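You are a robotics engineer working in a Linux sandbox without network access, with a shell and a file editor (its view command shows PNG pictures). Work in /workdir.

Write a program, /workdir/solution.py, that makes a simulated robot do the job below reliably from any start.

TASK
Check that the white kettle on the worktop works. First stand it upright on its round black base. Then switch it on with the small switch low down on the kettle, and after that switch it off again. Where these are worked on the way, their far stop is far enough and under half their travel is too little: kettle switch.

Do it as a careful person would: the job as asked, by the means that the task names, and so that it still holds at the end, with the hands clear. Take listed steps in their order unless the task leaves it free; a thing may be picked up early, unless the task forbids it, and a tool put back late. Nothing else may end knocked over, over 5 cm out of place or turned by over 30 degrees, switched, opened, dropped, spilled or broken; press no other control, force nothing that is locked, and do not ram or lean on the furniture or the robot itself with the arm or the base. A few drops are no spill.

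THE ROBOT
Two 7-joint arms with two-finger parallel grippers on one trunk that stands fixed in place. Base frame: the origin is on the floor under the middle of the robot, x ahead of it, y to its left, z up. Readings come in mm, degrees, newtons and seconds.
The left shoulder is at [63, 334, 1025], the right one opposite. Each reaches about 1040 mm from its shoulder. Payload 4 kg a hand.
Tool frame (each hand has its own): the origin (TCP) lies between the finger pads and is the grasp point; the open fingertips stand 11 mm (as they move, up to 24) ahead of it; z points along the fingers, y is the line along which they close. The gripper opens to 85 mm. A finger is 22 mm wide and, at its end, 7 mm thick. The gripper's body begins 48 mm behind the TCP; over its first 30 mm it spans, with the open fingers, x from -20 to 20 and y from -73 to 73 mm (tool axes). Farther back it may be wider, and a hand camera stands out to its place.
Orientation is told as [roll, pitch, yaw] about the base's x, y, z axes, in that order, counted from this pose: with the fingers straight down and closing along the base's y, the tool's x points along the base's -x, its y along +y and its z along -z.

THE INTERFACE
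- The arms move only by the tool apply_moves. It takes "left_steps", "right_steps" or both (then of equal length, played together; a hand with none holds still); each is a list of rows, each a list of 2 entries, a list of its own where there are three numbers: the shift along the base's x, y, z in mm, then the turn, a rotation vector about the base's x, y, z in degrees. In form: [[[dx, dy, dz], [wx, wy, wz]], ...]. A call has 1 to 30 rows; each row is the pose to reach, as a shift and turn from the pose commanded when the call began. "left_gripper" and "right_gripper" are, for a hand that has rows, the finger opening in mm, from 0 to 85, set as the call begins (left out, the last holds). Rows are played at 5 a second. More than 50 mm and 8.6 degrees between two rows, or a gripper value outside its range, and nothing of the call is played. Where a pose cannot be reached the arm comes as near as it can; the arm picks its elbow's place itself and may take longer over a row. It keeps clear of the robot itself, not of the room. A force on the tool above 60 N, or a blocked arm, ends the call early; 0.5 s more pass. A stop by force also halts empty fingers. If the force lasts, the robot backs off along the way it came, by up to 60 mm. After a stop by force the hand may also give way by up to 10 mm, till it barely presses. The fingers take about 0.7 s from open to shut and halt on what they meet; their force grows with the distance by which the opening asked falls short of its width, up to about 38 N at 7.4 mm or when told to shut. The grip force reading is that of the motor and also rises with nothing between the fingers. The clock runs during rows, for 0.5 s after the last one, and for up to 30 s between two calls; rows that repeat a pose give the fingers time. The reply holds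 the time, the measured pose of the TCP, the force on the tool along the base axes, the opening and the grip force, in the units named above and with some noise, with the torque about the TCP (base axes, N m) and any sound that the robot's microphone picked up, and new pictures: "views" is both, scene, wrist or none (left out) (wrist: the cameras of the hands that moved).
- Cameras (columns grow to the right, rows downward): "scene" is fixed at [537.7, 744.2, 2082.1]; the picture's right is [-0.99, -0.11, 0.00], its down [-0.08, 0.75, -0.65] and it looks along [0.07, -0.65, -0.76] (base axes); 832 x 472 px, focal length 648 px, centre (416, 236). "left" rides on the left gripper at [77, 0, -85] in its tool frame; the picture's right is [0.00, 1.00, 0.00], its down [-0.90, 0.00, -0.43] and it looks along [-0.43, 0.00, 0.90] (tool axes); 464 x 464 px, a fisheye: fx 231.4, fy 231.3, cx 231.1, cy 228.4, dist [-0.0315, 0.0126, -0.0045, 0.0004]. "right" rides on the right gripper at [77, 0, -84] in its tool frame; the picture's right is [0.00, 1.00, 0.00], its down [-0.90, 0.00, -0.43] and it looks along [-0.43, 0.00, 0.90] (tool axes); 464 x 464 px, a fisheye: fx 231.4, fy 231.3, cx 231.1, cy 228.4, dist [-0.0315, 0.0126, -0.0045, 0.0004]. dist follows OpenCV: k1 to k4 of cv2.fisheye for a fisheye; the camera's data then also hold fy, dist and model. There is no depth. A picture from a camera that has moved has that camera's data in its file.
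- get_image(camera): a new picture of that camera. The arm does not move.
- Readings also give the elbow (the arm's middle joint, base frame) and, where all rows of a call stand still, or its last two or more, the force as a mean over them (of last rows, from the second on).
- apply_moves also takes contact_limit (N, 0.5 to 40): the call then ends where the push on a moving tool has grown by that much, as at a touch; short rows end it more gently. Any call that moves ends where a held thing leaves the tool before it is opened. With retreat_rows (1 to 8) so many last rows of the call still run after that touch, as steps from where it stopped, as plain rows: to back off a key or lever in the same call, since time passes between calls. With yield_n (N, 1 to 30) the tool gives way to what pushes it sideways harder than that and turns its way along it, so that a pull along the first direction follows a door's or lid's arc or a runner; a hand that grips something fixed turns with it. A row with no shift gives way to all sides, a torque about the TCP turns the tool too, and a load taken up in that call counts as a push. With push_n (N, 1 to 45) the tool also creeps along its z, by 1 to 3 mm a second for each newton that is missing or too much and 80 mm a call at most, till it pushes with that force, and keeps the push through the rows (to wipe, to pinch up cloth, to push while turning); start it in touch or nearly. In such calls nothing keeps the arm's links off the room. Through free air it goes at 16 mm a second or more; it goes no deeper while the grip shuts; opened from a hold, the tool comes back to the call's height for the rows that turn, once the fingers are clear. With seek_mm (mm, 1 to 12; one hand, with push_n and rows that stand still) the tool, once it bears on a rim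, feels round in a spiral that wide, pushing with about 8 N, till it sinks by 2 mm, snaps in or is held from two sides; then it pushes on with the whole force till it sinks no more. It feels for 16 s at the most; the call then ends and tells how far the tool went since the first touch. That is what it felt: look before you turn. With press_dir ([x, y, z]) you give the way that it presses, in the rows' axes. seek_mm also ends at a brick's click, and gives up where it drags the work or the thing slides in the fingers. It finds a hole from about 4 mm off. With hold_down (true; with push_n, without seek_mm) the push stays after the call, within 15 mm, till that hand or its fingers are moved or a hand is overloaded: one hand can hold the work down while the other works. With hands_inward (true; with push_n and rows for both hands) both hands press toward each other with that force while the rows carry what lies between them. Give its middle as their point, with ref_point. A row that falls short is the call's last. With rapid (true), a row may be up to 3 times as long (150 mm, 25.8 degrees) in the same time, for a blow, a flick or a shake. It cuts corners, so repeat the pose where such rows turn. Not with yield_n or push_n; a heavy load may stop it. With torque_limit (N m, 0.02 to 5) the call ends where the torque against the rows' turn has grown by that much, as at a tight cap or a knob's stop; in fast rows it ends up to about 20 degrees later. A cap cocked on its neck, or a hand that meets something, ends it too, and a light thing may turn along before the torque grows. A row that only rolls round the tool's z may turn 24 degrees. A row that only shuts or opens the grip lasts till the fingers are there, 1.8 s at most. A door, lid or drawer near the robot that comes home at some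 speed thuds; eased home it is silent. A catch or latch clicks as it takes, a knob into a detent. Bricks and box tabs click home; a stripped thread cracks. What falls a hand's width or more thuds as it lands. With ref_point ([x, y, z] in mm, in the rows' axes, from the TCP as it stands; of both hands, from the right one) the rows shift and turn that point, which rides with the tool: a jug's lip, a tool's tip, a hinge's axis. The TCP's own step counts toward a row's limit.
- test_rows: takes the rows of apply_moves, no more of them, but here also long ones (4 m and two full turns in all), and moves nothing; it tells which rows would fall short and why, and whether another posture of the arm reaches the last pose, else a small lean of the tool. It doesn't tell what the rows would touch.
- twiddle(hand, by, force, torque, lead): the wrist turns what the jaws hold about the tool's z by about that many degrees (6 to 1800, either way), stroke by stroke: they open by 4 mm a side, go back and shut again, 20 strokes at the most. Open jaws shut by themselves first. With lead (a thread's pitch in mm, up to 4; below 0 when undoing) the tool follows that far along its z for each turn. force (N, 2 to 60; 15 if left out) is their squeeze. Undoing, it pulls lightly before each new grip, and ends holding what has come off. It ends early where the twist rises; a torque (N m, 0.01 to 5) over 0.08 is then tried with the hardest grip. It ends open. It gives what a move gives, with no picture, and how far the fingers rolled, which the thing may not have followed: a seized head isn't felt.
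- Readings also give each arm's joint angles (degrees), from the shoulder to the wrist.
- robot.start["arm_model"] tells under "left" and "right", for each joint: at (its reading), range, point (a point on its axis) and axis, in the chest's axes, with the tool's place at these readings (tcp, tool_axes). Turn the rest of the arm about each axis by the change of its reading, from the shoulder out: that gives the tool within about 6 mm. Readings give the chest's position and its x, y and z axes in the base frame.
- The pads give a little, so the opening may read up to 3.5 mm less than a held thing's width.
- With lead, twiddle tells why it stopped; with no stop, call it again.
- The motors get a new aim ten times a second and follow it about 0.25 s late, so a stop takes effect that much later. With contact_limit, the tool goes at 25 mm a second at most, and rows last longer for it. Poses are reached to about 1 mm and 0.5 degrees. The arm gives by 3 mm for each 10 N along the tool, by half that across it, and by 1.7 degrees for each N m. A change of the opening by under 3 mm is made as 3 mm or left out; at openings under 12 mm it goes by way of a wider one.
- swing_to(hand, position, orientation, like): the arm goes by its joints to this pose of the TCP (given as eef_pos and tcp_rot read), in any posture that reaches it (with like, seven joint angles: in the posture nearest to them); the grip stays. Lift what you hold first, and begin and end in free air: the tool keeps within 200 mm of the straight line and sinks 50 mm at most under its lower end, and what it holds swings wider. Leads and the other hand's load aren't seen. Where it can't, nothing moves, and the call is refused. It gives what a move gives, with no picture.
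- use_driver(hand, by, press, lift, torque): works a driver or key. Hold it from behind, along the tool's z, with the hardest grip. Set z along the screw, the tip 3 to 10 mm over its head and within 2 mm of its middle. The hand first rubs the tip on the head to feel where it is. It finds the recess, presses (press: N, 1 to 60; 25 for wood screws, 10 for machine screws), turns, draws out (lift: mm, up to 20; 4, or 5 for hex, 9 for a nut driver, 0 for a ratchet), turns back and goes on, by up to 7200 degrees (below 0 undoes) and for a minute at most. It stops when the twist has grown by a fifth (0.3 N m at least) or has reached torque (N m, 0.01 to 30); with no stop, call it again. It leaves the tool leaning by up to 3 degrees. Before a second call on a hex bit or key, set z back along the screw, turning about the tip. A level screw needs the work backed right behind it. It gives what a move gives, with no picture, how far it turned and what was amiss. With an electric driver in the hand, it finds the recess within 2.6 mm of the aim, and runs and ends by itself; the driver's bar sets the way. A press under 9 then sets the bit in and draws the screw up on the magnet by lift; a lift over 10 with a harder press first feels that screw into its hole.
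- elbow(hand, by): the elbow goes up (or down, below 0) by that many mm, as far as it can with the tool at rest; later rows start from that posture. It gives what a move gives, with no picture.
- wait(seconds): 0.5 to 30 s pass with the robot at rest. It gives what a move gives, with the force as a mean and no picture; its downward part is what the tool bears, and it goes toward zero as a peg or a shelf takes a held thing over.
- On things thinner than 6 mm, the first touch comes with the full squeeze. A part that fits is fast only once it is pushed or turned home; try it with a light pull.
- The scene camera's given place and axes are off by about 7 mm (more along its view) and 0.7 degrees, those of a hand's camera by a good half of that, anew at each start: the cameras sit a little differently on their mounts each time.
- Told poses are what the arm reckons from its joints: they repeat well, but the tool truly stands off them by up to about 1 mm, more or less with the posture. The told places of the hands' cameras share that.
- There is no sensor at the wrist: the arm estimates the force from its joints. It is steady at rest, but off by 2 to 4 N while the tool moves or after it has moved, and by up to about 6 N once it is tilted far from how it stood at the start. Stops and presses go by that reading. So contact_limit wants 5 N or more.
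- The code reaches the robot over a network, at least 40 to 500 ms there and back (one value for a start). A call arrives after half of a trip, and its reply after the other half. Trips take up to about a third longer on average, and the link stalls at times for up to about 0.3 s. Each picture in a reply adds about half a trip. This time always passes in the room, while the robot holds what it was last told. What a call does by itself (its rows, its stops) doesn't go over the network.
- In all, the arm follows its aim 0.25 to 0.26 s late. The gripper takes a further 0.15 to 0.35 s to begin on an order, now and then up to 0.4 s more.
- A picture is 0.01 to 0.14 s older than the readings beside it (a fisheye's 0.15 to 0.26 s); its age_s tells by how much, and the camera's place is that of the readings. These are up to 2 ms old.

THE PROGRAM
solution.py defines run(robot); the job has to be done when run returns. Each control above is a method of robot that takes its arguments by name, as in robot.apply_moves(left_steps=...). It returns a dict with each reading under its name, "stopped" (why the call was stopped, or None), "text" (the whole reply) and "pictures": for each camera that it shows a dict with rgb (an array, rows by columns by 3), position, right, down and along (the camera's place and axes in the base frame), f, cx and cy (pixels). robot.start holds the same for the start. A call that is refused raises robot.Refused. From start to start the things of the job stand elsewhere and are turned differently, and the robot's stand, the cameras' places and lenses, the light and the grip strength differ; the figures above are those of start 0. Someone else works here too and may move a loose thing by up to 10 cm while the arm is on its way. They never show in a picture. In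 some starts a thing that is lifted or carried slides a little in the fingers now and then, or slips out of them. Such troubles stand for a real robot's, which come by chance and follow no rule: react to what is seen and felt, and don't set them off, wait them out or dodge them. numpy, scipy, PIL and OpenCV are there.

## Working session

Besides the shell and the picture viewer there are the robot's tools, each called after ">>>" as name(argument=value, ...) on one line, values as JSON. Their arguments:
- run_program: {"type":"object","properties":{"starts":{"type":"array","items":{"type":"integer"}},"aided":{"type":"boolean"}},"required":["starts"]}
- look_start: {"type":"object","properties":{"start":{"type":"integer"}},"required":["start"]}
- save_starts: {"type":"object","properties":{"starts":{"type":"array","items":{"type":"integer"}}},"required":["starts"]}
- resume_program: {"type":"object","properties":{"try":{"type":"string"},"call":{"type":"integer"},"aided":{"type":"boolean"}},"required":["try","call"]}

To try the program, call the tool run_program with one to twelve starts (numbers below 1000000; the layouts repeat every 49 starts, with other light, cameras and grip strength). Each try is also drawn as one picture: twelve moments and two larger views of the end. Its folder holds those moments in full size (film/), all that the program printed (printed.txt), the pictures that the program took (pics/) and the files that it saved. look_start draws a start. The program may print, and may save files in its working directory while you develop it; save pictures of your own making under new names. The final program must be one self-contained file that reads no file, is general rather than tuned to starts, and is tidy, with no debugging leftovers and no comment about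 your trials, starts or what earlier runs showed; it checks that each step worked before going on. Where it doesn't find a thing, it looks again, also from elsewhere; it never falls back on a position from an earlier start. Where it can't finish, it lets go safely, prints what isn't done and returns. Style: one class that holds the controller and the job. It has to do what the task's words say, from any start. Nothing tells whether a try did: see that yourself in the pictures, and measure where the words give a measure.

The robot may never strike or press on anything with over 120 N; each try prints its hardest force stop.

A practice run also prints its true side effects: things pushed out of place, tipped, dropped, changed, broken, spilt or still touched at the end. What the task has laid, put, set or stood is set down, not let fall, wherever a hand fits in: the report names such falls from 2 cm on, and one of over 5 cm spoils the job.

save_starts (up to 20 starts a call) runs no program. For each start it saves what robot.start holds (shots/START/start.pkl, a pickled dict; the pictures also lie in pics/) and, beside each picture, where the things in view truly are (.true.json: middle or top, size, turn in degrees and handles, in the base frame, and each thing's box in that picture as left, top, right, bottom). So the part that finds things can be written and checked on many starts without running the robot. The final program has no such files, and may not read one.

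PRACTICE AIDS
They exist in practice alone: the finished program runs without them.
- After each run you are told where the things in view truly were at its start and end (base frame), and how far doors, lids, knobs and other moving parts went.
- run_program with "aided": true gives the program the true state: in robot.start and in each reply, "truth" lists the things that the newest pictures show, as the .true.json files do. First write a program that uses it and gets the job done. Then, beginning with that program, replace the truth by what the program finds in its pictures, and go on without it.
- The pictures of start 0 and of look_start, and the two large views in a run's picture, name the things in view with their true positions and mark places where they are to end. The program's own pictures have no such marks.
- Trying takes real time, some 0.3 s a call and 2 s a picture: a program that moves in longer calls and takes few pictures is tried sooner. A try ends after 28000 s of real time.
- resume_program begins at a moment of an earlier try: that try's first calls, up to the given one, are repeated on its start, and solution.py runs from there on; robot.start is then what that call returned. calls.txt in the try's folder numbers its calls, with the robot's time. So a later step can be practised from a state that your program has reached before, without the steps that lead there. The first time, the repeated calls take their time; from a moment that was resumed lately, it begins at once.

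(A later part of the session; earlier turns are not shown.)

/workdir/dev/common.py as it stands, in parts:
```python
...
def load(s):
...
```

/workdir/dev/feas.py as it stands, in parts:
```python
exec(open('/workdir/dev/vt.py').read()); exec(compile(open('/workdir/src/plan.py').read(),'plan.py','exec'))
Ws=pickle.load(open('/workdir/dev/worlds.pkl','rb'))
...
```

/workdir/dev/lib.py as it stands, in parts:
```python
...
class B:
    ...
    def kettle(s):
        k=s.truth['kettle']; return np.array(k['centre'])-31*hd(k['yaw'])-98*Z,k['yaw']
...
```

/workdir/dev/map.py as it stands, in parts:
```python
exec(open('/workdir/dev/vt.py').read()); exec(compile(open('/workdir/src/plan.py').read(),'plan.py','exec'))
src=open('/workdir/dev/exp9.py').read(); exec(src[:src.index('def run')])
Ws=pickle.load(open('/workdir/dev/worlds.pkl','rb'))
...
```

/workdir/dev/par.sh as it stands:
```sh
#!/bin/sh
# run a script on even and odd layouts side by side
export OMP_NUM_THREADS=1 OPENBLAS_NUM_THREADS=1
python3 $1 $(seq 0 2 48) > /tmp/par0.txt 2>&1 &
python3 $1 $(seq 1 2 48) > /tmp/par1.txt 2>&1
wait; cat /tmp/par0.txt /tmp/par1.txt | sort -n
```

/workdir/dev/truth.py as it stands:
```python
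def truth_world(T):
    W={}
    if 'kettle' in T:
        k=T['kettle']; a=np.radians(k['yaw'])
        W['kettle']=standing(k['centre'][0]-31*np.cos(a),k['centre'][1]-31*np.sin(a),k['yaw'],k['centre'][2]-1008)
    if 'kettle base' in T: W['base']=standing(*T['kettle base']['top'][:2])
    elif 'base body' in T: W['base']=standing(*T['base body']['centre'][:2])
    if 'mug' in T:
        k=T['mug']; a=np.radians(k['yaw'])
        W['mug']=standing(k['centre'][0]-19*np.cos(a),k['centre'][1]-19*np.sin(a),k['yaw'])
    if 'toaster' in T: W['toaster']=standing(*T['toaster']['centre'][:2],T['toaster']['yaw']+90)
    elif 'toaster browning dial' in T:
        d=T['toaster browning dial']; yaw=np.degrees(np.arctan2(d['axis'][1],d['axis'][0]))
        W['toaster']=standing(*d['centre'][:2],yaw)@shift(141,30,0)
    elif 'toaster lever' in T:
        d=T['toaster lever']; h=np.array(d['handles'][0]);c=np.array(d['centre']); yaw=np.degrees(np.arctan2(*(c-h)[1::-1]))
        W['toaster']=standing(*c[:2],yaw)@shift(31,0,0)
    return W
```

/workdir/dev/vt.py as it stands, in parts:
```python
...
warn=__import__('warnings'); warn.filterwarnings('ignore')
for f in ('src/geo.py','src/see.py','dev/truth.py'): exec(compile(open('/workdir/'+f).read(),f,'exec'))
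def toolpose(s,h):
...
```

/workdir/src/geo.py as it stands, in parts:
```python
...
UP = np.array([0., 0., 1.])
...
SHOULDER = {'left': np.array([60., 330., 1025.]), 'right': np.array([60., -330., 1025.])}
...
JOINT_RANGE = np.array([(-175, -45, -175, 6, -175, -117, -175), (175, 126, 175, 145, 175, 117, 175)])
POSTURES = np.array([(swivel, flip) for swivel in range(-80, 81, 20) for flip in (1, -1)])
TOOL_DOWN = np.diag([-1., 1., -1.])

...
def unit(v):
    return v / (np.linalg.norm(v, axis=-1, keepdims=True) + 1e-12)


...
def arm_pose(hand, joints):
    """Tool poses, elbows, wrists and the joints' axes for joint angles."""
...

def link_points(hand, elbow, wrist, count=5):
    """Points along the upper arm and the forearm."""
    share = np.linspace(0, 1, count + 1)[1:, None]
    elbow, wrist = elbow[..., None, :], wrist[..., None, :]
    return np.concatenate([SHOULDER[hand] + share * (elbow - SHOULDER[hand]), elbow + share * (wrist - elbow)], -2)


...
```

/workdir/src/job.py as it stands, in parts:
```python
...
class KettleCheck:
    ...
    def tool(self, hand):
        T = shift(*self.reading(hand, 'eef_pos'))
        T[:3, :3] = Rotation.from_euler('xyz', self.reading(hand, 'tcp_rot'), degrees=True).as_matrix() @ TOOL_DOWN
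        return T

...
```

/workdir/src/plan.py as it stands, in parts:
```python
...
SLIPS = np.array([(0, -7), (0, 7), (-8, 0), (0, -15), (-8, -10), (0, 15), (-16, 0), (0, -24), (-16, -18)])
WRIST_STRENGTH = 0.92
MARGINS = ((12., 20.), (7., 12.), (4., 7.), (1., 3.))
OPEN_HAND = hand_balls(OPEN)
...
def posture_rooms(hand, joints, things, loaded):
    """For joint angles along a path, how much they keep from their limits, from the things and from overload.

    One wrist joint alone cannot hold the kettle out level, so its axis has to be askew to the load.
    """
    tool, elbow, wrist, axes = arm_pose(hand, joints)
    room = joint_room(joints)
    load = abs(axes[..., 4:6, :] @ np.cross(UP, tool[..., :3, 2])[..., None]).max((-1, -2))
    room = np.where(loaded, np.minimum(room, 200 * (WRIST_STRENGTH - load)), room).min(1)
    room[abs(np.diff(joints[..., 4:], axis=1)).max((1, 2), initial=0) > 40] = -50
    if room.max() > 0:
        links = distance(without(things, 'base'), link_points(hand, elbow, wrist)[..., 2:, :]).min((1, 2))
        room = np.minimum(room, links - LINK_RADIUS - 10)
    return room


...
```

```bash
cd /workdir; python3 - <<'E'
g=open('src/geo.py').read()
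g=g.replace("POSTURES = np.array([(swivel, flip) for swivel in range(-80, 81, 20) for flip in (1, -1)])\n",
"""POSTURES = np.array([(swivel, flip) for swivel in range(-80, 81, 10) for flip in (1, -1)])
JOINT_STRENGTH = np.array([39., 39., 39., 39., 9., 9., 9.])
""")
g=g.replace('''def link_points(''','''def joint_torques(hand, tool, elbow, wrist, axes):
    """The torques (N m) that the joints bear while the hand holds the kettle."""
    shoulder = SHOULDER[hand] + 0 * elbow
    links = ((shoulder, elbow, 22.8, 214), (elbow, wrist, 15.8, 158), (wrist, tool[..., :3, 3], 40.3, 238))
    torques = np.zeros(axes.shape[:-1])
    pivots = np.stack(3 * [shoulder] + [elbow] + 3 * [wrist], -2)
    for (root, tip, weight, middle), joints in zip(links, (3, 4, 7)):
        lever = (root + middle * unit(tip - root))[..., None, :] - pivots
        torques[..., :joints] += weight / 1000 * (lever[..., 0] * axes[..., 1] - lever[..., 1] * axes[..., 0])[..., :joints]
    return torques


def link_points(''')
open('src/geo.py','w').write(g)
p=open('src/plan.py').read()
p=p.replace("WRIST_STRENGTH = 0.92\n","")
p=p.replace("""    One wrist joint alone cannot hold the kettle out level, so its axis has to be askew to the load.
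""","""    Neither the shoulder nor one wrist joint alone can hold the kettle far out, so they have to be askew to the load.
""")
p=p.replace("""    load = abs(axes[..., 4:6, :] @ np.cross(UP, tool[..., :3, 2])[..., None]).max((-1, -2))
    room = np.where(loaded, np.minimum(room, 200 * (WRIST_STRENGTH - load)), room).min(1)
""","""    if np.any(loaded):
        strain = abs(joint_torques(hand, tool, elbow, wrist, axes) / JOINT_STRENGTH).max(-1)
        room = np.minimum(room, 250 * (1 - loaded * strain))
    room = room.min(1)
""")
open('src/plan.py','w').write(p)
E
cat > /tmp/a.py <<'E'
exec(open('/workdir/dev/vt.py').read())
src=open('/workdir/dev/exp9.py').read(); exec(src[:src.index('def run')])
q=np.array([[23,58,-27,70,-50,-74,56],[45,48,3,84,-56,-55,37.]])
print(torques('left',q).round(2)); print(joint_torques('left',*arm_pose('left',q)).round(2))
print(9.81*(.6781+.5+1.55)+13.5,(9.81*(.6781*45.5+.5*135.7+1.55*220)+13.5*392.5)/(9.81*(.6781+.5+1.55)+13.5))
E
python3 /tmp/a.py;  time dev/par.sh dev/feas.py
```

```text
[[ 0.   42.68  0.31 16.61 -7.64  5.39 -0.  ]
 [ 0.   39.22 -5.63 18.3  -4.68  7.73  0.  ]]
[[ 0.   42.69  0.33 16.61 -7.62  5.38  0.  ]
 [ 0.   39.22 -5.62 18.29 -4.67  7.71 -0.  ]]
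40.26266100000001 238.73836420051816
0  [ 554. -189.] turn r 175 L0 lean0 | carry l 96>140 sw-60 n23 L0 | turn l 55 L0 lean0 | sw l 46 L0 11.4
1  [597. -69.] turn r 105 L0 lean0 | turn l 70 L0 lean0 | carry l 178>190 sw-10 n17 L0 | sw l 46 L0 7.1
2  [760.   2.] turn l 95 L1 lean50 | carry l 139>170 sw20 n15 L0 | sw l 46 L0 5.3
3  [ 507. -201.] turn r -135 L1 lean0 | carry l 148>160 sw-20 n25 L0 | turn l 30 L0 lean0 | sw l 46 L0 16.9
4  [778. -25.] carry l 171>200 sw-40 n13 L0 | sw l 46 L0 0.9
5  [636. -24.] turn l -150 L1 lean70 | carry l 129>160 sw-50 n17 L0 | turn l 30 L0 lean0 | sw l 46 L0 39.7
6  [640. -86.] turn r -130 L0 lean0 | carry l 130>160 sw20 n11 L0 | turn r 50 L0 lean0 | sw l 46 L0 21.5
7  [ 530. -246.] turn r -145 L0 lean0 | carry l 140>170 sw-40 n21 L0 | turn l 10 L0 lean0 | sw l 46 L0 26.7
8  [615. -49.] turn r -105 L1 lean0 | carry r 157>170 sw-0 n11 L0 | sw l 46 L0 13.7
9  [653. -34.] carry l 177>180 sw-20 n15 L0 | sw l 46 L0 1.7
10  [600.   7.] turn l -60 L1 lean0 | carry l 77>130 sw-20 n13 L1 | turn l 50 L0 lean0 | sw l 46 L0 37.6
11  [ 506. -240.] turn r 45 L0 lean0 | carry l 113>160 sw-50 n25 L0 | turn l 35 L0 lean0 | sw l 46 L0 11.2
12  [658. -54.] turn r -100 L1 lean0 | carry l 171>160 sw-20 n13 L0 | turn l 25 L0 lean0 | sw l 46 L0 80.6
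13  [578.  26.] FAIL 25.6
14  [486. 333.] turn l 50 L0 lean0 | carry l 102>180 sw-50 n21 L0 | turn l 35 L0 lean0 | sw l 46 L0 9.4
15  [598.   6.] turn l 30 L2 lean0 | carry l 191>190 sw-10 n17 L1 | sw l 46 L0 15.2
16  [638.  28.] turn r -115 L1 lean20 | carry l 189>190 sw-10 n13 L0 | sw l 53 L0 13.1
17  [ 722. -109.] turn l 100 L2 lean0 | carry r 189>200 sw40 n13 L1 | turn r -5 L0 lean0 | sw l 46 L0 30.6
18  [643.  51.] carry l 201>200 sw10 n16 L1 | sw l 46 L0 4.2
19  [760.  79.] carry l 144>190 sw-50 n9 L0 | sw l 46 L0 1.8
20  [ 553. -126.] turn r 145 L1 lean0 | carry l 159>170 sw-10 n17 L0 | sw l 46 L0 8.0
21  [ 699. -140.] turn r 130 L1 lean20 | carry l 132>180 sw30 n13 L0 | sw l 46 L0 4.8
22  [706. -16.] carry l 172>190 sw-40 n15 L0 | sw l 46 L0 1.8
23  [ 617. -114.] FAIL 4.5
24  [751. -68.] turn r 15 L0 lean0 | carry l 187>200 sw10 n15 L0 | sw l 46 L0 5.3
25  [ 645. -109.] turn r 130 L0 lean20 | carry l 132>170 sw40 n17 L0 | turn l 20 L0 lean0 | sw l 46 L0 17.5
26  [717.  15.] turn r -85 L1 lean0 | carry l 172>170 sw-30 n13 L0 | sw l 46 L0 5.6
27  [ 563. -142.] turn r 15 L0 lean0 | carry l 98>130 sw-60 n20 L0 | turn l 55 L0 lean0 | sw l 46 L0 12.6
28  [702.  25.] turn r -50 L0 lean0 | carry l 215>200 sw20 n13 L0 | sw l 46 L0 5.2
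29  [625. -72.] turn r -145 L0 lean20 | carry l 101>140 sw-60 n17 L0 | turn l 50 L0 lean0 | sw l 46 L0 33.6
30  [800.  -6.] turn l 95 L1 lean70 | turn l 105 L1 lean0 | carry l 206>220 sw30 n17 L0 | sw l 46 L0 14.9
31  [530.  32.] turn l 75 L2 lean0 | carry l 104>150 sw-50 n24 L1 | turn l 45 L0 lean0 | sw l 46 L0 8.8
32  [651. -24.] carry l 148>170 sw30 n15 L2 | turn l 20 L0 lean0 | sw l 46 L0 23.0
33  [616.   3.] FAIL 59.3
34  [619. -35.] FAIL 2.4
35  [ 556. -103.] turn r 85 L0 lean0 | carry l 97>130 sw-60 n19 L0 | turn l 55 L0 lean0 | sw l 46 L0 13.3
36  [ 672. -122.] turn r 65 L2 lean0 | carry r 221>190 sw-10 n15 L1 | turn r 20 L0 lean0 | sw l 53 L0 26.4
37  [762.  36.] turn r -78 L0 lean50 | turn r -55 L0 lean0 | carry l 193>190 sw-10 n9 L0 | sw l 46 L0 5.9
38  [569. -33.] turn r -105 L0 lean0 | turn l -75 L0 lean0 | carry l 101>140 sw-60 n21 L0 | turn l 55 L0 lean0 | sw l 46 L0 13.9
39  [520.  32.] turn l 160 L1 lean0 | carry l 105>140 sw-50 n21 L0 | turn l 50 L0 lean0 | sw l 46 L0 8.1
40  [ 517. -172.] turn r 125 L1 lean0 | carry l 113>170 sw-50 n15 L0 | sw l 46 L0 9.7
41  [595. -89.] turn r -108 L0 lean10 | turn r -70 L0 lean0 | carry l 177>200 sw-10 n17 L0 | sw l 46 L0 5.6
42  [542. -33.] FAIL 4.8
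43  [599. 476.] turn l 100 L0 lean10 | carry l 129>140 sw-60 n17 L0 | turn l 40 L0 lean0 | sw l 46 L0 10.6
44  [567.  -4.] turn r 100 L0 lean0 | turn l -5 L0 lean0 | carry l 103>140 sw-20 n17 L0 | turn l 40 L0 lean0 | sw l 46 L0 13.8
45  [598. -83.] carry l 168>170 sw-10 n13 L0 | sw l 46 L0 1.8
46  [ 561. -122.] turn r -95 L1 lean0 | carry r 269>230 sw60 n15 L0 | turn r 35 L0 lean30 | sw r 46 L0 21.7
47  [613.  68.] turn r -50 L1 lean0 | carry l 230>220 sw20 n17 L0 | turn l -5 L2 lean0 | sw l 46 L1 7.4
48  [ 677. -120.] carry l 152>160 sw-50 n19 L0 | turn l 35 L0 lean0 | sw l 46 L0 5.4
real	6m10.945s
user	11m57.624s
sys	0m7.748s
```

```bash
cd /workdir && ls && wc -l src/*.py && cat mk.sh && cat src/geo.py
```

```text
__pycache__
dev
mk.sh
out
pics
runs
shots
solution.py
src
src_bak1
start0
  297 src/geo.py
  365 src/job.py
  327 src/plan.py
  397 src/see.py
 1386 total
#!/bin/sh
cd /workdir
if [ "$1" = final ]; then cat src/geo.py src/see.py src/plan.py src/job.py > solution.py
else cat src/geo.py src/see.py src/plan.py src/job.py dev/truth.py dev/debug.py > solution.py; fi
python3 -m py_compile solution.py
"""Stand the kettle on its base, switch it on, and switch it off again.

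Lengths are in mm, angles in degrees, and a pose is a 4x4 matrix in the robot's base frame.
"""
import functools
import warnings

import cv2
import numpy as np
from scipy.spatial.transform import Rotation

HANDS = ('left', 'right')
OTHER = {'left': 'right', 'right': 'left'}
UP = np.array([0., 0., 1.])

# The arms.
SHOULDER = {'left': np.array([60., 330., 1025.]), 'right': np.array([60., -330., 1025.])}
SHOULDER_BALLS = np.array([(60, y, z, 55) for y in (330, -330) for z in range(745, 1026, 56)], float)
JOINT_SIGN = {'left': np.array([-1, 1, 1, 1, 1, 1, 1]), 'right': np.array([1, 1, -1, 1, -1, 1, -1])}
UPPER_ARM, FOREARM, WRIST_TO_TCP, LINK_RADIUS = 420.8, 314.4, 309.5, 52.
JOINT_RANGE = np.array([(-175, -45, -175, 6, -175, -117, -175), (175, 126, 175, 145, 175, 117, 175)])
POSTURES = np.array([(swivel, flip) for swivel in range(-80, 81, 10) for flip in (1, -1)])
JOINT_STRENGTH = np.array([39., 39., 39., 39., 9., 9., 9.])
TOOL_DOWN = np.diag([-1., 1., -1.])

# The things. The kettle's frame lies in the middle of its foot, with x toward the handle.
WORKTOP = 910.
SEAT = 16.
HANDLE = np.array([(58, 0, 179), (96, 0, 179), (114, 0, 171), (122, 0, 153), (126.5, 0, 73),
                   (117, 0, 50), (94, 0, 40), (72, 0, 40)], float)
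HANDLE_RADIUS = 11.5
SWITCH_BEARING, SWITCH_PIVOT, SWITCH_TRAVEL = -60., (72., 0., 22.), 14.


# ---------------------------------------------------------------- poses

def unit(v):
    return v / (np.linalg.norm(v, axis=-1, keepdims=True) + 1e-12)


def wrap(angle):
    return (np.asarray(angle) + 180) % 360 - 180


def shift(x=0., y=0., z=0.):
    """Translations; the arguments may be arrays."""
    xyz = np.stack(np.broadcast_arrays(x, y, z), -1)
    T = np.tile(np.eye(4), xyz.shape[:-1] + (1, 1))
    T[..., :3, 3] = xyz
    return T


def spin(rotvec):
    """Rotations by rotation vectors."""
    rotvec = np.asarray(rotvec, float)
    T = np.tile(np.eye(4), rotvec.shape[:-1] + (1, 1))
    R = Rotation.from_rotvec(rotvec.reshape(-1, 3), degrees=True).as_matrix()
    T[..., :3, :3] = R.reshape(rotvec.shape[:-1] + (3, 3))
    return T


def turn(axis, angle):
    """Rotations about the x, y or z axis."""
    i, j = {'x': (1, 2), 'y': (2, 0), 'z': (0, 1)}[axis]
    sin, cos = np.sin(np.radians(angle)), np.cos(np.radians(angle))
    T = np.tile(np.eye(4), sin.shape + (1, 1))
    T[..., i, i], T[..., i, j], T[..., j, i], T[..., j, j] = cos, -sin, sin, cos
    return T


def aim(bearing, dip):
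    """The tool pointing along a bearing and down by dip, with its camera on top."""
    return turn('z', bearing) @ turn('y', np.asarray(dip) - 90.) @ turn('x', 180.)


def standing(x, y, yaw=0., height=0.):
    return shift(x, y, WORKTOP + height) @ turn('z', yaw)


def told_angles(T):
    """A tool's orientation as the robot tells it."""
    with warnings.catch_warnings():
        warnings.simplefilter('ignore')
        return Rotation.from_matrix(T[:3, :3] @ TOOL_DOWN).as_euler('xyz', degrees=True).tolist()


def yaw_of(T):
    return np.degrees(np.arctan2(T[..., 1, 0], T[..., 0, 0]))


def tilt_of(T):
    return np.degrees(np.arccos(np.clip(T[..., 2, 2], -1, 1)))


def place(T, points):
    """Points of the frame T in its parent frame."""
    return points @ np.swapaxes(T[..., :3, :3], -1, -2) + T[..., None, :3, 3]


def local(T, points):
    """Points of the parent frame in the frame T."""
    return (points - T[:3, 3]) @ T[:3, :3]


def offset(A, B):
    """The shift and the rotation vector that lead from pose A to pose B."""
    turned = Rotation.from_matrix(B[:3, :3] @ A[:3, :3].T).as_rotvec(degrees=True)
    return B[:3, 3] - A[:3, 3], turned


def line(A, B, step=25., angle=6.):
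    """Evenly spaced poses from A (left out) to B."""
    moved, turned = offset(A, B)
    count = max(1, int(np.ceil(max(np.linalg.norm(moved) / step, np.linalg.norm(turned) / angle))))
    share = np.arange(1, count + 1)[:, None] / count
    T = spin(share * turned) @ A
    T[:, :3, 3] = A[:3, 3] + share * moved
    return T


def route(poses, step=25., angle=6.):
    """Evenly spaced poses through a list of poses, the first included."""
    return np.concatenate([[poses[0]]] + [line(A, B, step, angle) for A, B in zip(poses, poses[1:])])


def switch_frame(angle):
    """The switch's frame in the kettle's: on its pivot, with x along the paddle."""
    return turn('z', SWITCH_BEARING) @ shift(*SWITCH_PIVOT) @ turn('y', angle)


# ---------------------------------------------------------------- the robot's body

def euler_zyz(M, sign):
    middle = sign * np.arccos(np.clip(M[..., 2, 2], -1, 1))
    return np.degrees(np.stack([np.arctan2(sign * M[..., 1, 2], sign * M[..., 0, 2]), middle,
                                np.arctan2(sign * M[..., 2, 1], -sign * M[..., 2, 0])], -1))


def solve_arm(hand, T, swivel, flip):
    """Joint angles, elbow and wrist for tool poses, with the elbow swung from upright by swivel."""
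    wrist = T[..., :3, 3] - WRIST_TO_TCP * T[..., :3, 2]
    span = np.linalg.norm(wrist - SHOULDER[hand], axis=-1, keepdims=True)
    along = (wrist - SHOULDER[hand]) / span
    span = np.clip(span, UPPER_ARM - FOREARM + 1, UPPER_ARM + FOREARM - 0.01)
    ahead = (UPPER_ARM ** 2 - FOREARM ** 2 + span ** 2) / (2 * span)
    up = unit(UP - along[..., 2:] * along)
    swivel = np.radians(swivel)
    out = np.cos(swivel) * up + np.sin(swivel) * np.cross(along, up)
    elbow = ahead * along + np.sqrt(UPPER_ARM ** 2 - ahead ** 2) * out
    upper, fore = unit(elbow), unit(span * along - elbow)
    hinge = unit(np.cross(upper, fore))
    upper_axes = np.stack([np.cross(hinge, upper), hinge, upper], -1)
    fore_axes = np.stack([np.cross(hinge, fore), hinge, fore], -1)
    first, second = euler_zyz(upper_axes, 1), euler_zyz(upper_axes, -1)
    joints = np.concatenate([
        np.where(abs(first[..., 2:]) < 90, first, second),
        np.degrees(np.arccos((upper * fore).sum(-1, keepdims=True))),
        euler_zyz(np.swapaxes(fore_axes, -1, -2) @ T[..., :3, :3] * [-1, -1, 1], flip)], -1)
    return joints * JOINT_SIGN[hand], SHOULDER[hand] + elbow, wrist


def arm_pose(hand, joints):
    """Tool poses, elbows, wrists and the joints' axes for joint angles."""
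    frames = [shift(*SHOULDER[hand])]
    angles = np.moveaxis(joints * JOINT_SIGN[hand], -1, 0)
    for axis, angle, length in zip('zyzyzyz', angles, (0, 0, UPPER_ARM, FOREARM, 0, 0, WRIST_TO_TCP)):
        frames.append(frames[-1] @ turn(axis, angle))
        frames[-1][..., :3, 3] += length * frames[-1][..., :3, 2]
    axes = np.stack([frame[..., :3, 2 - i % 2] for i, frame in enumerate(frames[1:])], -2) * JOINT_SIGN[hand][:, None]
    return frames[-1] * [-1, -1, 1, 1], frames[3][..., :3, 3], frames[4][..., :3, 3], axes


def track_arm(hand, joints, path):
    """The joint angles along a path, which the robot follows from each posture with the least motion."""
    track = [joints]
    for T in np.repeat(path[1:], 2, 0):
        tool, elbow, wrist, axes = arm_pose(hand, joints)
        pivots = np.stack(3 * [SHOULDER[hand] + 0 * elbow] + [elbow] + 3 * [wrist], 1)
        J = np.concatenate([np.cross(axes, tool[:, None, :3, 3] - pivots) / WRIST_TO_TCP, axes], -1)
        error = np.column_stack([(T - tool)[:, :3, 3] / WRIST_TO_TCP, np.cross(tool[:, :3, :3], T[:3, :3], axis=-2).sum(-1) / 2])
        joints = joints + np.degrees(J @ np.linalg.solve(np.swapaxes(J, 1, 2) @ J + 1e-4 * np.eye(6), error[..., None]))[..., 0]
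        track.append(joints)
    return np.stack(track[::2], 1)


def joint_torques(hand, tool, elbow, wrist, axes):
    """The torques (N m) that the joints bear while the hand holds the kettle."""
    shoulder = SHOULDER[hand] + 0 * elbow
    links = ((shoulder, elbow, 22.8, 214), (elbow, wrist, 15.8, 158), (wrist, tool[..., :3, 3], 40.3, 238))
    torques = np.zeros(axes.shape[:-1])
    pivots = np.stack(3 * [shoulder] + [elbow] + 3 * [wrist], -2)
    for (root, tip, weight, middle), joints in zip(links, (3, 4, 7)):
        lever = (root + middle * unit(tip - root))[..., None, :] - pivots
        torques[..., :joints] += weight / 1000 * (lever[..., 0] * axes[..., 1] - lever[..., 1] * axes[..., 0])[..., :joints]
    return torques


def link_points(hand, elbow, wrist, count=5):
    """Points along the upper arm and the forearm."""
    share = np.linspace(0, 1, count + 1)[1:, None]
    elbow, wrist = elbow[..., None, :], wrist[..., None, :]
    return np.concatenate([SHOULDER[hand] + share * (elbow - SHOULDER[hand]), elbow + share * (wrist - elbow)], -2)


def joint_room(joints):
    """How many degrees the joints keep from the ends of their travel."""
    return np.minimum(JOINT_RANGE[1] - joints, joints - JOINT_RANGE[0]).min(-1)


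def hand_balls(gap):
    """Spheres (x, y, z, radius) that cover the hand, in the tool frame."""
    half = gap / 2
    out = np.sqrt(57.5 ** 2 - (half - 5.5) ** 2) - 44
    finger = [(x, half + 5, out + z, 6) for x in (-5, 5) for z in (5, -7, -19)]
    finger += [(x, half + 7.5, out - 33.5, 6.5) for x in (-13, 13)]
    finger += [(x, half / 2 + 10, out / 2 - 55, 7) for x in (-13, 13)]
    finger += [(0, half + 20, out - 40, 14), (0, half / 2 + 40, out - 62, 15), (0, 52, -82, 20),
               (-8, 7, -57, 9), (8, 7, -57, 9), (-16, 14, -84, 22), (16, 14, -84, 22), (80, 8, -98, 27), (60, 25, -150, 33)]
    finger = np.array(finger)
    middle = [(0, 0, -112, 40), (-42, 0, -100, 25), (0, 0, -150, 46), (0, 0, -190, 46),
              (0, 0, -230, 46), (0, 0, -270, 48), (0, 0, -WRIST_TO_TCP, 54)]
    return np.concatenate([finger, finger * [1, -1, 1, 1], middle])


# ---------------------------------------------------------------- distances to the things

def box_distance(p, centre, half):
    d = abs(p - centre) - half
    return np.linalg.norm(np.maximum(d, 0), axis=-1) + np.minimum(d.max(-1), 0)


def can_distance(p, x, radius, top, taper=0.):
    side = np.hypot(p[..., 0] - x, p[..., 1]) - radius + taper * np.clip(p[..., 2], 0, top)
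    above = np.maximum(p[..., 2] - top, -p[..., 2])
    return np.hypot(np.maximum(side, 0), np.maximum(above, 0)) + np.minimum(np.maximum(side, above), 0)


def tube_distance(p, chain, radius):
    nearest = np.inf
    for a, b in zip(np.asarray(chain, float), np.asarray(chain, float)[1:]):
        share = np.clip((p - a) @ (b - a) / ((b - a) @ (b - a)), 0, 1)
        nearest = np.minimum(nearest, np.linalg.norm(p - a - share[..., None] * (b - a), axis=-1))
    return nearest - radius


def jug_distance(p):
    """The distance from the kettle's body and lid."""
    return np.minimum.reduce([can_distance(p, 0, 79, 200, 0.095), can_distance(p, 0, 35, 206), can_distance(p, -13, 12, 226)])


def kettle_distance(p):
    paddle = box_distance(local(turn('z', SWITCH_BEARING), p), (102, 0, 18), (24, 13, 7))
    spout = tube_distance(p, [(-50, 0, 165), (-68, 0, 188)], 14)
    return np.minimum.reduce([jug_distance(p), paddle, spout, tube_distance(p, HANDLE, HANDLE_RADIUS)])


def toaster_distance(p):
    return np.minimum(box_distance(p, (0, 0, 85), (115, 65, 85)) - 20,
                      box_distance(p, (-145, 0, 100), (20, 22, 75)))


DISTANCE = {'kettle': kettle_distance,
            'toaster': toaster_distance,
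            'base': lambda p: can_distance(p, 0, 90, 22),
            'mug': lambda p: np.minimum(can_distance(p, 0, 42, 96), box_distance(p, (56, 0, 55), (22, 22, 35))),
            'wall': lambda p: -p[..., 0],
            'worktop': lambda p: p[..., 2],
            'mast': lambda p: np.hypot(p[..., 0], p[..., 1]) - 30}


def distance(things, points):
    """How far points lie from the nearest of the things."""
    nearest = np.full(points.shape[:-1], 500.)
    for name, pose in things.items():
        nearest = np.minimum(nearest, DISTANCE[name](local(pose, points)))
    return nearest


def clearance(things, T, balls):
    """How far the spheres of a frame at the poses T keep from the things."""
    return (distance(things, place(T, balls[:, :3])) - balls[:, 3]).min(-1)


def without(things, *names):
    return {name: pose for name, pose in things.items() if name not in names}


def kettle_balls():
    """Spheres that cover the kettle's outline."""
    ring = [(r * np.cos(a), r * np.sin(a), z, 10) for r, z in ((68, 10), (62, 80), (56, 150), (52, 195))
            for a in np.radians(np.arange(0, 360, 22.5))]
    paddle = place(turn('z', SWITCH_BEARING), np.array([(120, -7, 22), (120, 7, 22), (102, 0, 22)]))
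    bar = np.concatenate([HANDLE[1:-1], np.linspace(HANDLE[3], HANDLE[4], 5)[1:-1]])
    return np.concatenate([ring, [(*p, 7) for p in paddle], [(*p, HANDLE_RADIUS) for p in bar], [(-68, 0, 188, 14)]])


KETTLE_BALLS = kettle_balls()
```

```bash
cd /workdir && cat src/plan.py
```

```text
# ---------------------------------------------------------------- planning

OPEN = 50.
HIGH = WORKTOP + 380.
CARRY_HEIGHT = 38.
CARRY_GRASP = shift(88, 0, 153) @ aim(180, 0)
SLIPS = np.array([(0, -7), (0, 7), (-8, 0), (0, -15), (-8, -10), (0, 15), (-16, 0), (0, -24), (-16, -18)])
MARGINS = ((12., 20.), (7., 12.), (4., 7.), (1., 3.))
OPEN_HAND = hand_balls(OPEN)


@functools.lru_cache()
def turning_grasps():
    """Pinches on the handle's top bar from all sides that the kettle leaves free, the firmest first."""
    r, dip, lean, roll, short = np.array([(r, dip, lean, roll, short) for r in (88, 96, 104) for dip in range(0, 131, 10)
                                          for lean in range(-90, 91, 10) for roll in (0, 180) for short in (0, 12)]).T
    grasps = shift(r, 0, 179) @ turn('x', lean) @ aim(180, dip) @ turn('z', roll) @ shift(z=-short)
    room = np.min([clearance({'kettle': shift()}, grasps @ shift(z=-back), OPEN_HAND) for back in (0, 15, 30, 45)], 0)
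    shut = hand_balls(2 * HANDLE_RADIUS)
    room = np.minimum(room, (jug_distance(place(grasps, shut[:, :3])) - shut[:, 3]).min(-1) + 2)
    order = np.argsort(abs(lean) / 15 + short - np.minimum(room, 10))
    return grasps[order[room[order] > 3]]


def switch_grasp(angle, dip):
    """A pinch on the sides of the paddle when it stands at that angle."""
    return switch_frame(angle) @ shift(44, 0, 0) @ aim(180, dip) @ shift(z=-10)


def way_up(hand, T):
    """Poses from T up to a safe height, with the whole arm tipping about its shoulder."""
    arm = T[:3, 3] - SHOULDER[hand]
    rise = np.arcsin(np.clip(np.array([arm[2], HIGH - SHOULDER[hand][2]]) / np.linalg.norm(arm), -1, 1))
    angle = max(np.degrees(rise[1] - rise[0]), 1)
    steps = np.linspace(0, angle, int(np.radians(angle) * np.linalg.norm(arm) / 30) + 2)[:, None]
    return shift(*SHOULDER[hand]) @ spin(steps * unit(np.cross(arm, UP))) @ shift(*-SHOULDER[hand]) @ T


def way_out(hand, grasp, back=45.):
    """Poses from a grasp back along the fingers and then up."""
    clear = grasp @ shift(z=-back)
    return np.concatenate([route([grasp, clear], 15), way_up(hand, clear)[1:]])


def posture_rooms(hand, joints, things, loaded):
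    """For joint angles along a path, how much they keep from their limits, from the things and from overload.

    Neither the shoulder nor one wrist joint alone can hold the kettle far out, so they have to be askew to the load.
    """
    tool, elbow, wrist, axes = arm_pose(hand, joints)
    room = joint_room(joints)
    if np.any(loaded):
        strain = abs(joint_torques(hand, tool, elbow, wrist, axes) / JOINT_STRENGTH).max(-1)
        room = np.minimum(room, 250 * (1 - loaded * strain))
    room = room.min(1)
    room[abs(np.diff(joints[..., 4:], axis=1)).max((1, 2), initial=0) > 40] = -50
    if room.max() > 0:
        links = distance(without(things, 'base'), link_points(hand, elbow, wrist)[..., 2:, :]).min((1, 2))
        room = np.minimum(room, links - LINK_RADIUS - 10)
    return room


def posture_for(hand, path, things, loaded=False, need=None):
    """The joint angles to begin a path with, and the room that they leave along it.

    The elbow is taken to keep its swing. Where that comes near the needed room, the way that it drifts is worked out.
    """
    joints = solve_arm(hand, path[None], POSTURES[:, :1, None], POSTURES[:, 1:])[0]
    room = posture_rooms(hand, joints, things, loaded)
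    if need is not None and room.max() > need - 3:
        joints = track_arm(hand, joints[:, 0], path)
        room = posture_rooms(hand, joints, things, loaded)
    inward = np.maximum(POSTURES[:, 0] * np.sign(SHOULDER[hand][1]), 0)
    liking = -0.06 * abs(POSTURES[:, 0]) - 0.1 * inward - 0.01 * abs(joints[:, 0, 4:]).sum(1)
    best = np.argmax(np.minimum(room, 25) + liking + 100 * (room > (need or 0)))
    return joints[best, 0], room[best]


def rough_room(hand, paths):
    """For each of many paths, how much room the joints have along it at best."""
    return joint_room(solve_arm(hand, paths[None], POSTURES[:, :1, None, None], POSTURES[:, 1:, None])[0]).min(2).max(0)


def hand_is_clear(paths, things, margin):
    """Whether the open hand keeps off everything but the kettle, which it may come close to."""
    near = {name: things[name] for name in ('worktop', 'base')}
    return ((clearance(without(things, 'kettle', *near), paths, OPEN_HAND).min(-1) > margin[1])
            & (clearance(near, paths, OPEN_HAND).min(-1) > 4))


def way_is_clear(way, things, margin):
    """Whether a way out of a grasp is free."""
    return hand_is_clear(way, things, margin) and clearance({'kettle': things['kettle']}, way[2:], OPEN_HAND).min() > 3


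def kettle_is_clear(paths, things, margin):
    """For each pose of a path, whether the kettle has come that far freely. It may leave a tight place."""
    clear = np.ones(paths.shape[:-2], bool)
    for name, pose in without(things, 'kettle', 'worktop').items():
        room = clearance({name: pose}, paths, KETTLE_BALLS)
        clear &= room > np.minimum(2 if name in ('base', 'wall') else margin, room[..., :1] - 2)
    return np.cumprod(clear, -1).astype(bool)


def plan_switch(things, margin, roughly=False):
    """The hand, and its dip, with the most room to work the switch."""
    best = None
    for hand in HANDS:
        for dip in (46, 40, 53):
            stroke = things['kettle'] @ switch_grasp(np.linspace(0, SWITCH_TRAVEL + 4, 4), dip)
            way = way_out(hand, stroke[0])
            path = np.concatenate([way[::-1], stroke[1:]])
            joints, room = posture_for(hand, path, things, need=None if roughly else margin[0])
            merit = min(room, 35) + min(clearance(without(things, 'kettle', 'base', 'worktop'), path, OPEN_HAND).min(), 60) / 3
            merit -= abs(dip - 46)
            if room > margin[0] and (not best or merit > best['merit']) and hand_is_clear(path, things, margin):
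                if way_is_clear(way, things, margin):
                    best = {'do': 'switch', 'hand': hand, 'dip': dip, 'path': path, 'joints': joints, 'merit': merit}
    return best


def seat_of(base, yaw):
    """The kettle's pose on the base."""
    return base @ shift(z=SEAT) @ turn('z', yaw - yaw_of(base))


def room_to_hold(hand, things, margin):
    """The room that a hand has to take the kettle up from where it stands, or to leave it there."""
    way = way_out(hand, things['kettle'] @ CARRY_GRASP)
    room = posture_for(hand, way, things, np.arange(len(way)) < 1)[1]
    return room if room > margin[0] and way_is_clear(way, things, margin) else 0.


def rate_seats(things, margin):
    """The yaws on the base at which each hand can leave the kettle, and how well the switch is in reach at any yaw."""
    rooms, switches = {hand: {} for hand in HANDS}, {}
    for yaw in range(0, 360, 10):
        there = {**things, 'kettle': seat_of(things['base'], yaw)}
        if clearance(without(things, 'kettle', 'base', 'worktop', 'wall'), there['kettle'], KETTLE_BALLS) > margin[1]:
            switch = plan_switch(there, margin, roughly=True)
            if switch:
                switches[yaw] = switch['merit']
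            for hand in HANDS:
                rooms[hand][yaw] = min(room_to_hold(hand, there, margin), 30)
    return rooms, switches


def best_seats(things, rooms, switches, leeway):
    """A hand's seats, the best first, that are within leeway of a yaw at which the switch is in reach."""
    merits = {yaw: max(room + merit - 0.5 * abs(wrap(yaw - other)) for other, merit in switches.items()
                       if abs(wrap(yaw - other)) <= leeway)
              for yaw, room in rooms.items() if room and any(abs(wrap(yaw - other)) <= leeway for other in switches)}
    return [seat_of(things['base'], yaw) for yaw in sorted(merits, key=merits.get, reverse=True)]


def carry_routes(start, seat, inward, count):
    """Level routes of the kettle to above a seat, the plainest first. None leads outward, toward the worktop's edge."""
    begin = np.append(start[:2, 3], yaw_of(start))
    moved = np.append((seat - start)[:2, 3], wrap(yaw_of(seat) - yaw_of(start)))
    across = unit(np.array([-moved[1], moved[0], 0]))
    corners = np.array([moved * (share, share, turned) + aside * across for aside in (0, 50, -50, 100, -100, 160, -160)
                        for share, turned in ((0.5, 0.5), (0.6, 0), (0.4, 1), (0.2, 0), (0.8, 1), (0.9, 0), (0.1, 1))])
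    corners = corners[corners @ inward >= min(0, moved @ inward) - 1, None]
    share = np.linspace(0, 2, 2 * count + 1)[:, None]
    spots = begin + np.minimum(share, 1) * corners + np.maximum(share - 1, 0) * (moved - corners)
    return standing(*np.moveaxis(spots, -1, 0), CARRY_HEIGHT)


def plan_carry(hand, things, seats, margin):
    """A way for that hand to take the kettle by the handle and carry it to one of the seats."""
    if not seats or not room_to_hold(hand, things, margin):
        return None
    way_in = way_out(hand, things['kettle'] @ CARRY_GRASP)[::-1]
    for seat in seats:
        routes = carry_routes(things['kettle'], seat, things['wall'][:3, 0], 6)
        routes = routes[rough_room(hand, routes[:, ::2] @ CARRY_GRASP) > margin[0]]
        routes = routes[kettle_is_clear(routes, without(things, 'base'), margin[1]).all(1)]
        for coarse in routes[hand_is_clear(routes @ CARRY_GRASP, things, margin)]:
            poses = route(coarse[::6])
            path = np.concatenate([way_in, poses @ CARRY_GRASP, way_out(hand, seat @ CARRY_GRASP)])
            step = np.arange(len(path)) - len(way_in)
            joints, room = posture_for(hand, path, without(things, 'kettle'), (step >= -1) & (step <= len(poses)), margin[0])
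            if room > margin[0]:
                return {'do': 'carry', 'hand': hand, 'grasp': CARRY_GRASP, 'path': path, 'joints': joints, 'route': poses,
                        'merit': min(room, 30) - 0.3 * len(poses)}
    return None


def plan_stroke(things, angle, margin):
    """A pinch with which one hand can turn the kettle about its own axis by that angle."""
    poses = things['kettle'] @ turn('z', np.linspace(0, angle, int(abs(angle) / 6) + 2))
    for grasps in np.array_split(turning_grasps(), 12):
        strokes = poses @ grasps[:, None]
        rooms = {hand: rough_room(hand, strokes[:, [0, len(poses) // 2, -1]]) for hand in HANDS}
        for i, hand in ((i, hand) for i in range(len(grasps)) for hand in HANDS if rooms[hand][i] > margin[0]):
            if not hand_is_clear(strokes[i], things, margin):
                continue
            way_in, way_off = way_out(hand, strokes[i, 0]), way_out(hand, strokes[i, -1])
            path = np.concatenate([way_in[::-1], strokes[i, 1:], way_off[1:]])
            joints, room = posture_for(hand, path, without(things, 'kettle'), need=margin[0])
            if room > margin[0] and way_is_clear(way_in, things, margin):
                if way_is_clear(way_off, {**things, 'kettle': poses[-1]}, margin):
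                    return {'do': 'turn', 'hand': hand, 'grasp': grasps[i], 'path': path, 'joints': joints, 'angle': angle}
    return None


def plan_turn(things, suits, margin):
    """A turn of the kettle where it stands, to a yaw that suits, or toward one."""
    goals = []
    for way in (5, -5):
        poses = things['kettle'] @ turn('z', way * np.arange(56))
        steps = []
        for step in range(1, kettle_is_clear(poses, things, margin[1] / 2).sum()):
            if suits({**things, 'kettle': poses[step]}):
                steps.append(step)
            if len(steps) == 3 or (steps and steps[-1] < step):
                break
        goals += [way * steps[len(steps) // 2]] if steps else []
    goals.sort(key=abs)
    angles = goals + [angle * share for share in (0.6, 0.35) for angle in goals if abs(angle) > 40]
    return next(filter(None, (plan_stroke(things, angle, margin) for angle in angles)), None)


def plan_with_turn(things, attempt, level):
    """The plan that an attempt gives, or else a turn of the kettle after which it gives one with room to spare."""
    margin, less = MARGINS[level:level + 2]
    return (attempt(things, margin) or attempt(things, less)
            or plan_turn(things, lambda turned: attempt(turned, margin), margin))


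def plan_standing(things):
    """The next thing to do to bring the kettle to its base, if possible with its switch in reach."""
    ratings = functools.lru_cache()(lambda margin: rate_seats(things, margin))

    def carry(things, margin, leeway):
        rooms, switches = ratings(margin)
        plans = [plan_carry(hand, things, best_seats(things, rooms[hand], switches, leeway), margin) for hand in HANDS]
        return max(filter(None, plans), key=lambda plan: plan['merit'], default=None)

    plans = (plan_with_turn(things, functools.partial(carry, leeway=leeway), level)
             for level, leeway in ((0, 0), (1, 0), (0, 120), (1, 120), (2, 0), (2, 120)))
    return next(filter(None, plans), None)


def plan_switching(things):
    """The next thing to do to work the switch of the kettle on its base."""
    return next(filter(None, (plan_with_turn(things, plan_switch, level) for level in range(3))), None)


def room_of(things):
    """The fixed surroundings. The toaster stands square to the wall, some way in front of it."""
    facing = turn('z', yaw_of(things['toaster']) if 'toaster' in things else 0.)
    behind = {'toaster': 215, 'base': 95, 'kettle': 140}
    depths = [things[name][:3, 3] @ facing[:3, 0] + behind[name] for name in behind if name in things]
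    return {'wall': facing @ shift(max(depths, default=900.)), 'worktop': standing(0, 0), 'mast': shift(20)}


def arm_balls(hand, tool, elbow, gap):
    """Spheres that cover a whole arm."""
    links = link_points(hand, elbow, place(tool, np.array([(0, 0, -WRIST_TO_TCP)]))[..., 0, :], 8)
    balls = hand_balls(gap)
    centres = np.concatenate([place(tool, balls[:, :3]), links], -2)
    radii = np.append(balls[:, 3], [LINK_RADIUS] * links.shape[-2])
    return np.concatenate([centres, np.broadcast_to(radii[:, None], centres.shape[:-1] + (1,))], -1)


def arm_room(balls, things, other_arm):
    """How far arms, given as spheres, keep from the things and from the other arm."""
    other_arm = other_arm[other_arm[:, 3] > 20]
    apart = np.linalg.norm(balls[..., None, :3] - other_arm[:, :3], axis=-1) - other_arm[:, 3] - 15
    return (np.minimum(distance(things, balls[..., :3]), apart.min(-1)) - balls[..., 3]).min(-1)


def swing_legs(hand, joints):
    """Cuts a straight way in joint angles into legs along which the tool keeps near a straight line."""
    points = arm_pose(hand, joints)[0][:, :3, 3]

    def straight(first, last):
        leg = points[first:last + 1]
        return (tube_distance(leg, [leg[0], leg[-1] + 0.01], 0).max() < 140
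                and leg[:, 2].min() > min(leg[0, 2], leg[-1, 2]) - 30)

    ends = [0]
    while ends[-1] < len(joints) - 1:
        ends.append(next(last for last in range(len(joints) - 1, ends[-1], -1) if straight(ends[-1], last)))
    return list(joints[ends[1:]])


def plan_swings(hand, start, goal, things, other_arm, chance, direct=True):
    """Postures through which an arm gets from one posture to another through free air, or None."""
    def room(joints):
        return arm_room(arm_balls(hand, *arm_pose(hand, joints)[:2], 85), things, other_arm)

    def free(a, b):
        joints = np.linspace(a, b, int(abs(b - a).max() / 6) + 2)
        return joints if room(joints).min() > need else None

    need = min(35, room(np.array([start, goal])).min() - 3)
    way = free(start, goal) if direct else None
    if way is not None:
        return swing_legs(hand, way)
    options = []
    for _ in range(300):
        via = start + chance.uniform(0, 1, 7) * (goal - start) + chance.normal(0, 1, 7) * (15, 12, 15, 15, 15, 40, 15)
        high = arm_pose(hand, via)[0][2, 3] > HIGH - 60
        if high and joint_room(via) > 8 and -25 < via[1] < 80 and abs(via).max() < 170 and room(via) > need:
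            ways = free(start, via), free(via, goal)
            if all(way is not None for way in ways):
                options.append(swing_legs(hand, ways[0]) + swing_legs(hand, ways[1]))
        if len(options) > 3:
            break
    return min(options, key=len, default=None)


def lookouts(hand, target, things, other_arm):
    """Postures from which a hand sees the target and is out of the other arm's way, the best first."""
    side = np.sign(SHOULDER[hand][1])
    spots = np.array([(x, side * y, z) for x in (470, 390, 310, 230) for y in (290, 170, 420, 550) for z in (HIGH, HIGH + 90)])
    bearings = np.degrees(np.arctan2(target[1] - spots[:, 1], target[0] - spots[:, 0]))
    poses = shift(*spots.T) @ aim(bearings, np.array([40, 55])[:, None])
    joints, elbows, _ = solve_arm(hand, poses, np.zeros((2, 1, 1, 1)), np.array([1, -1])[:, None, None])
    rooms = arm_room(arm_balls(hand, poses, elbows[0], 85), things, other_arm)
    merit = np.minimum(rooms, 80) + np.minimum(joint_room(joints), 25) - 0.04 * np.linalg.norm(spots - target, axis=1)
    merit -= 12 * (abs(spots[:, 1]) < 200) + 0.05 * abs(joints[..., 4]) + 100 * (joint_room(joints) < 6) + 100 * (joints[..., 1] < -25)
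    return joints.reshape(-1, 7)[np.argsort(-merit.ravel())[:4]]
```

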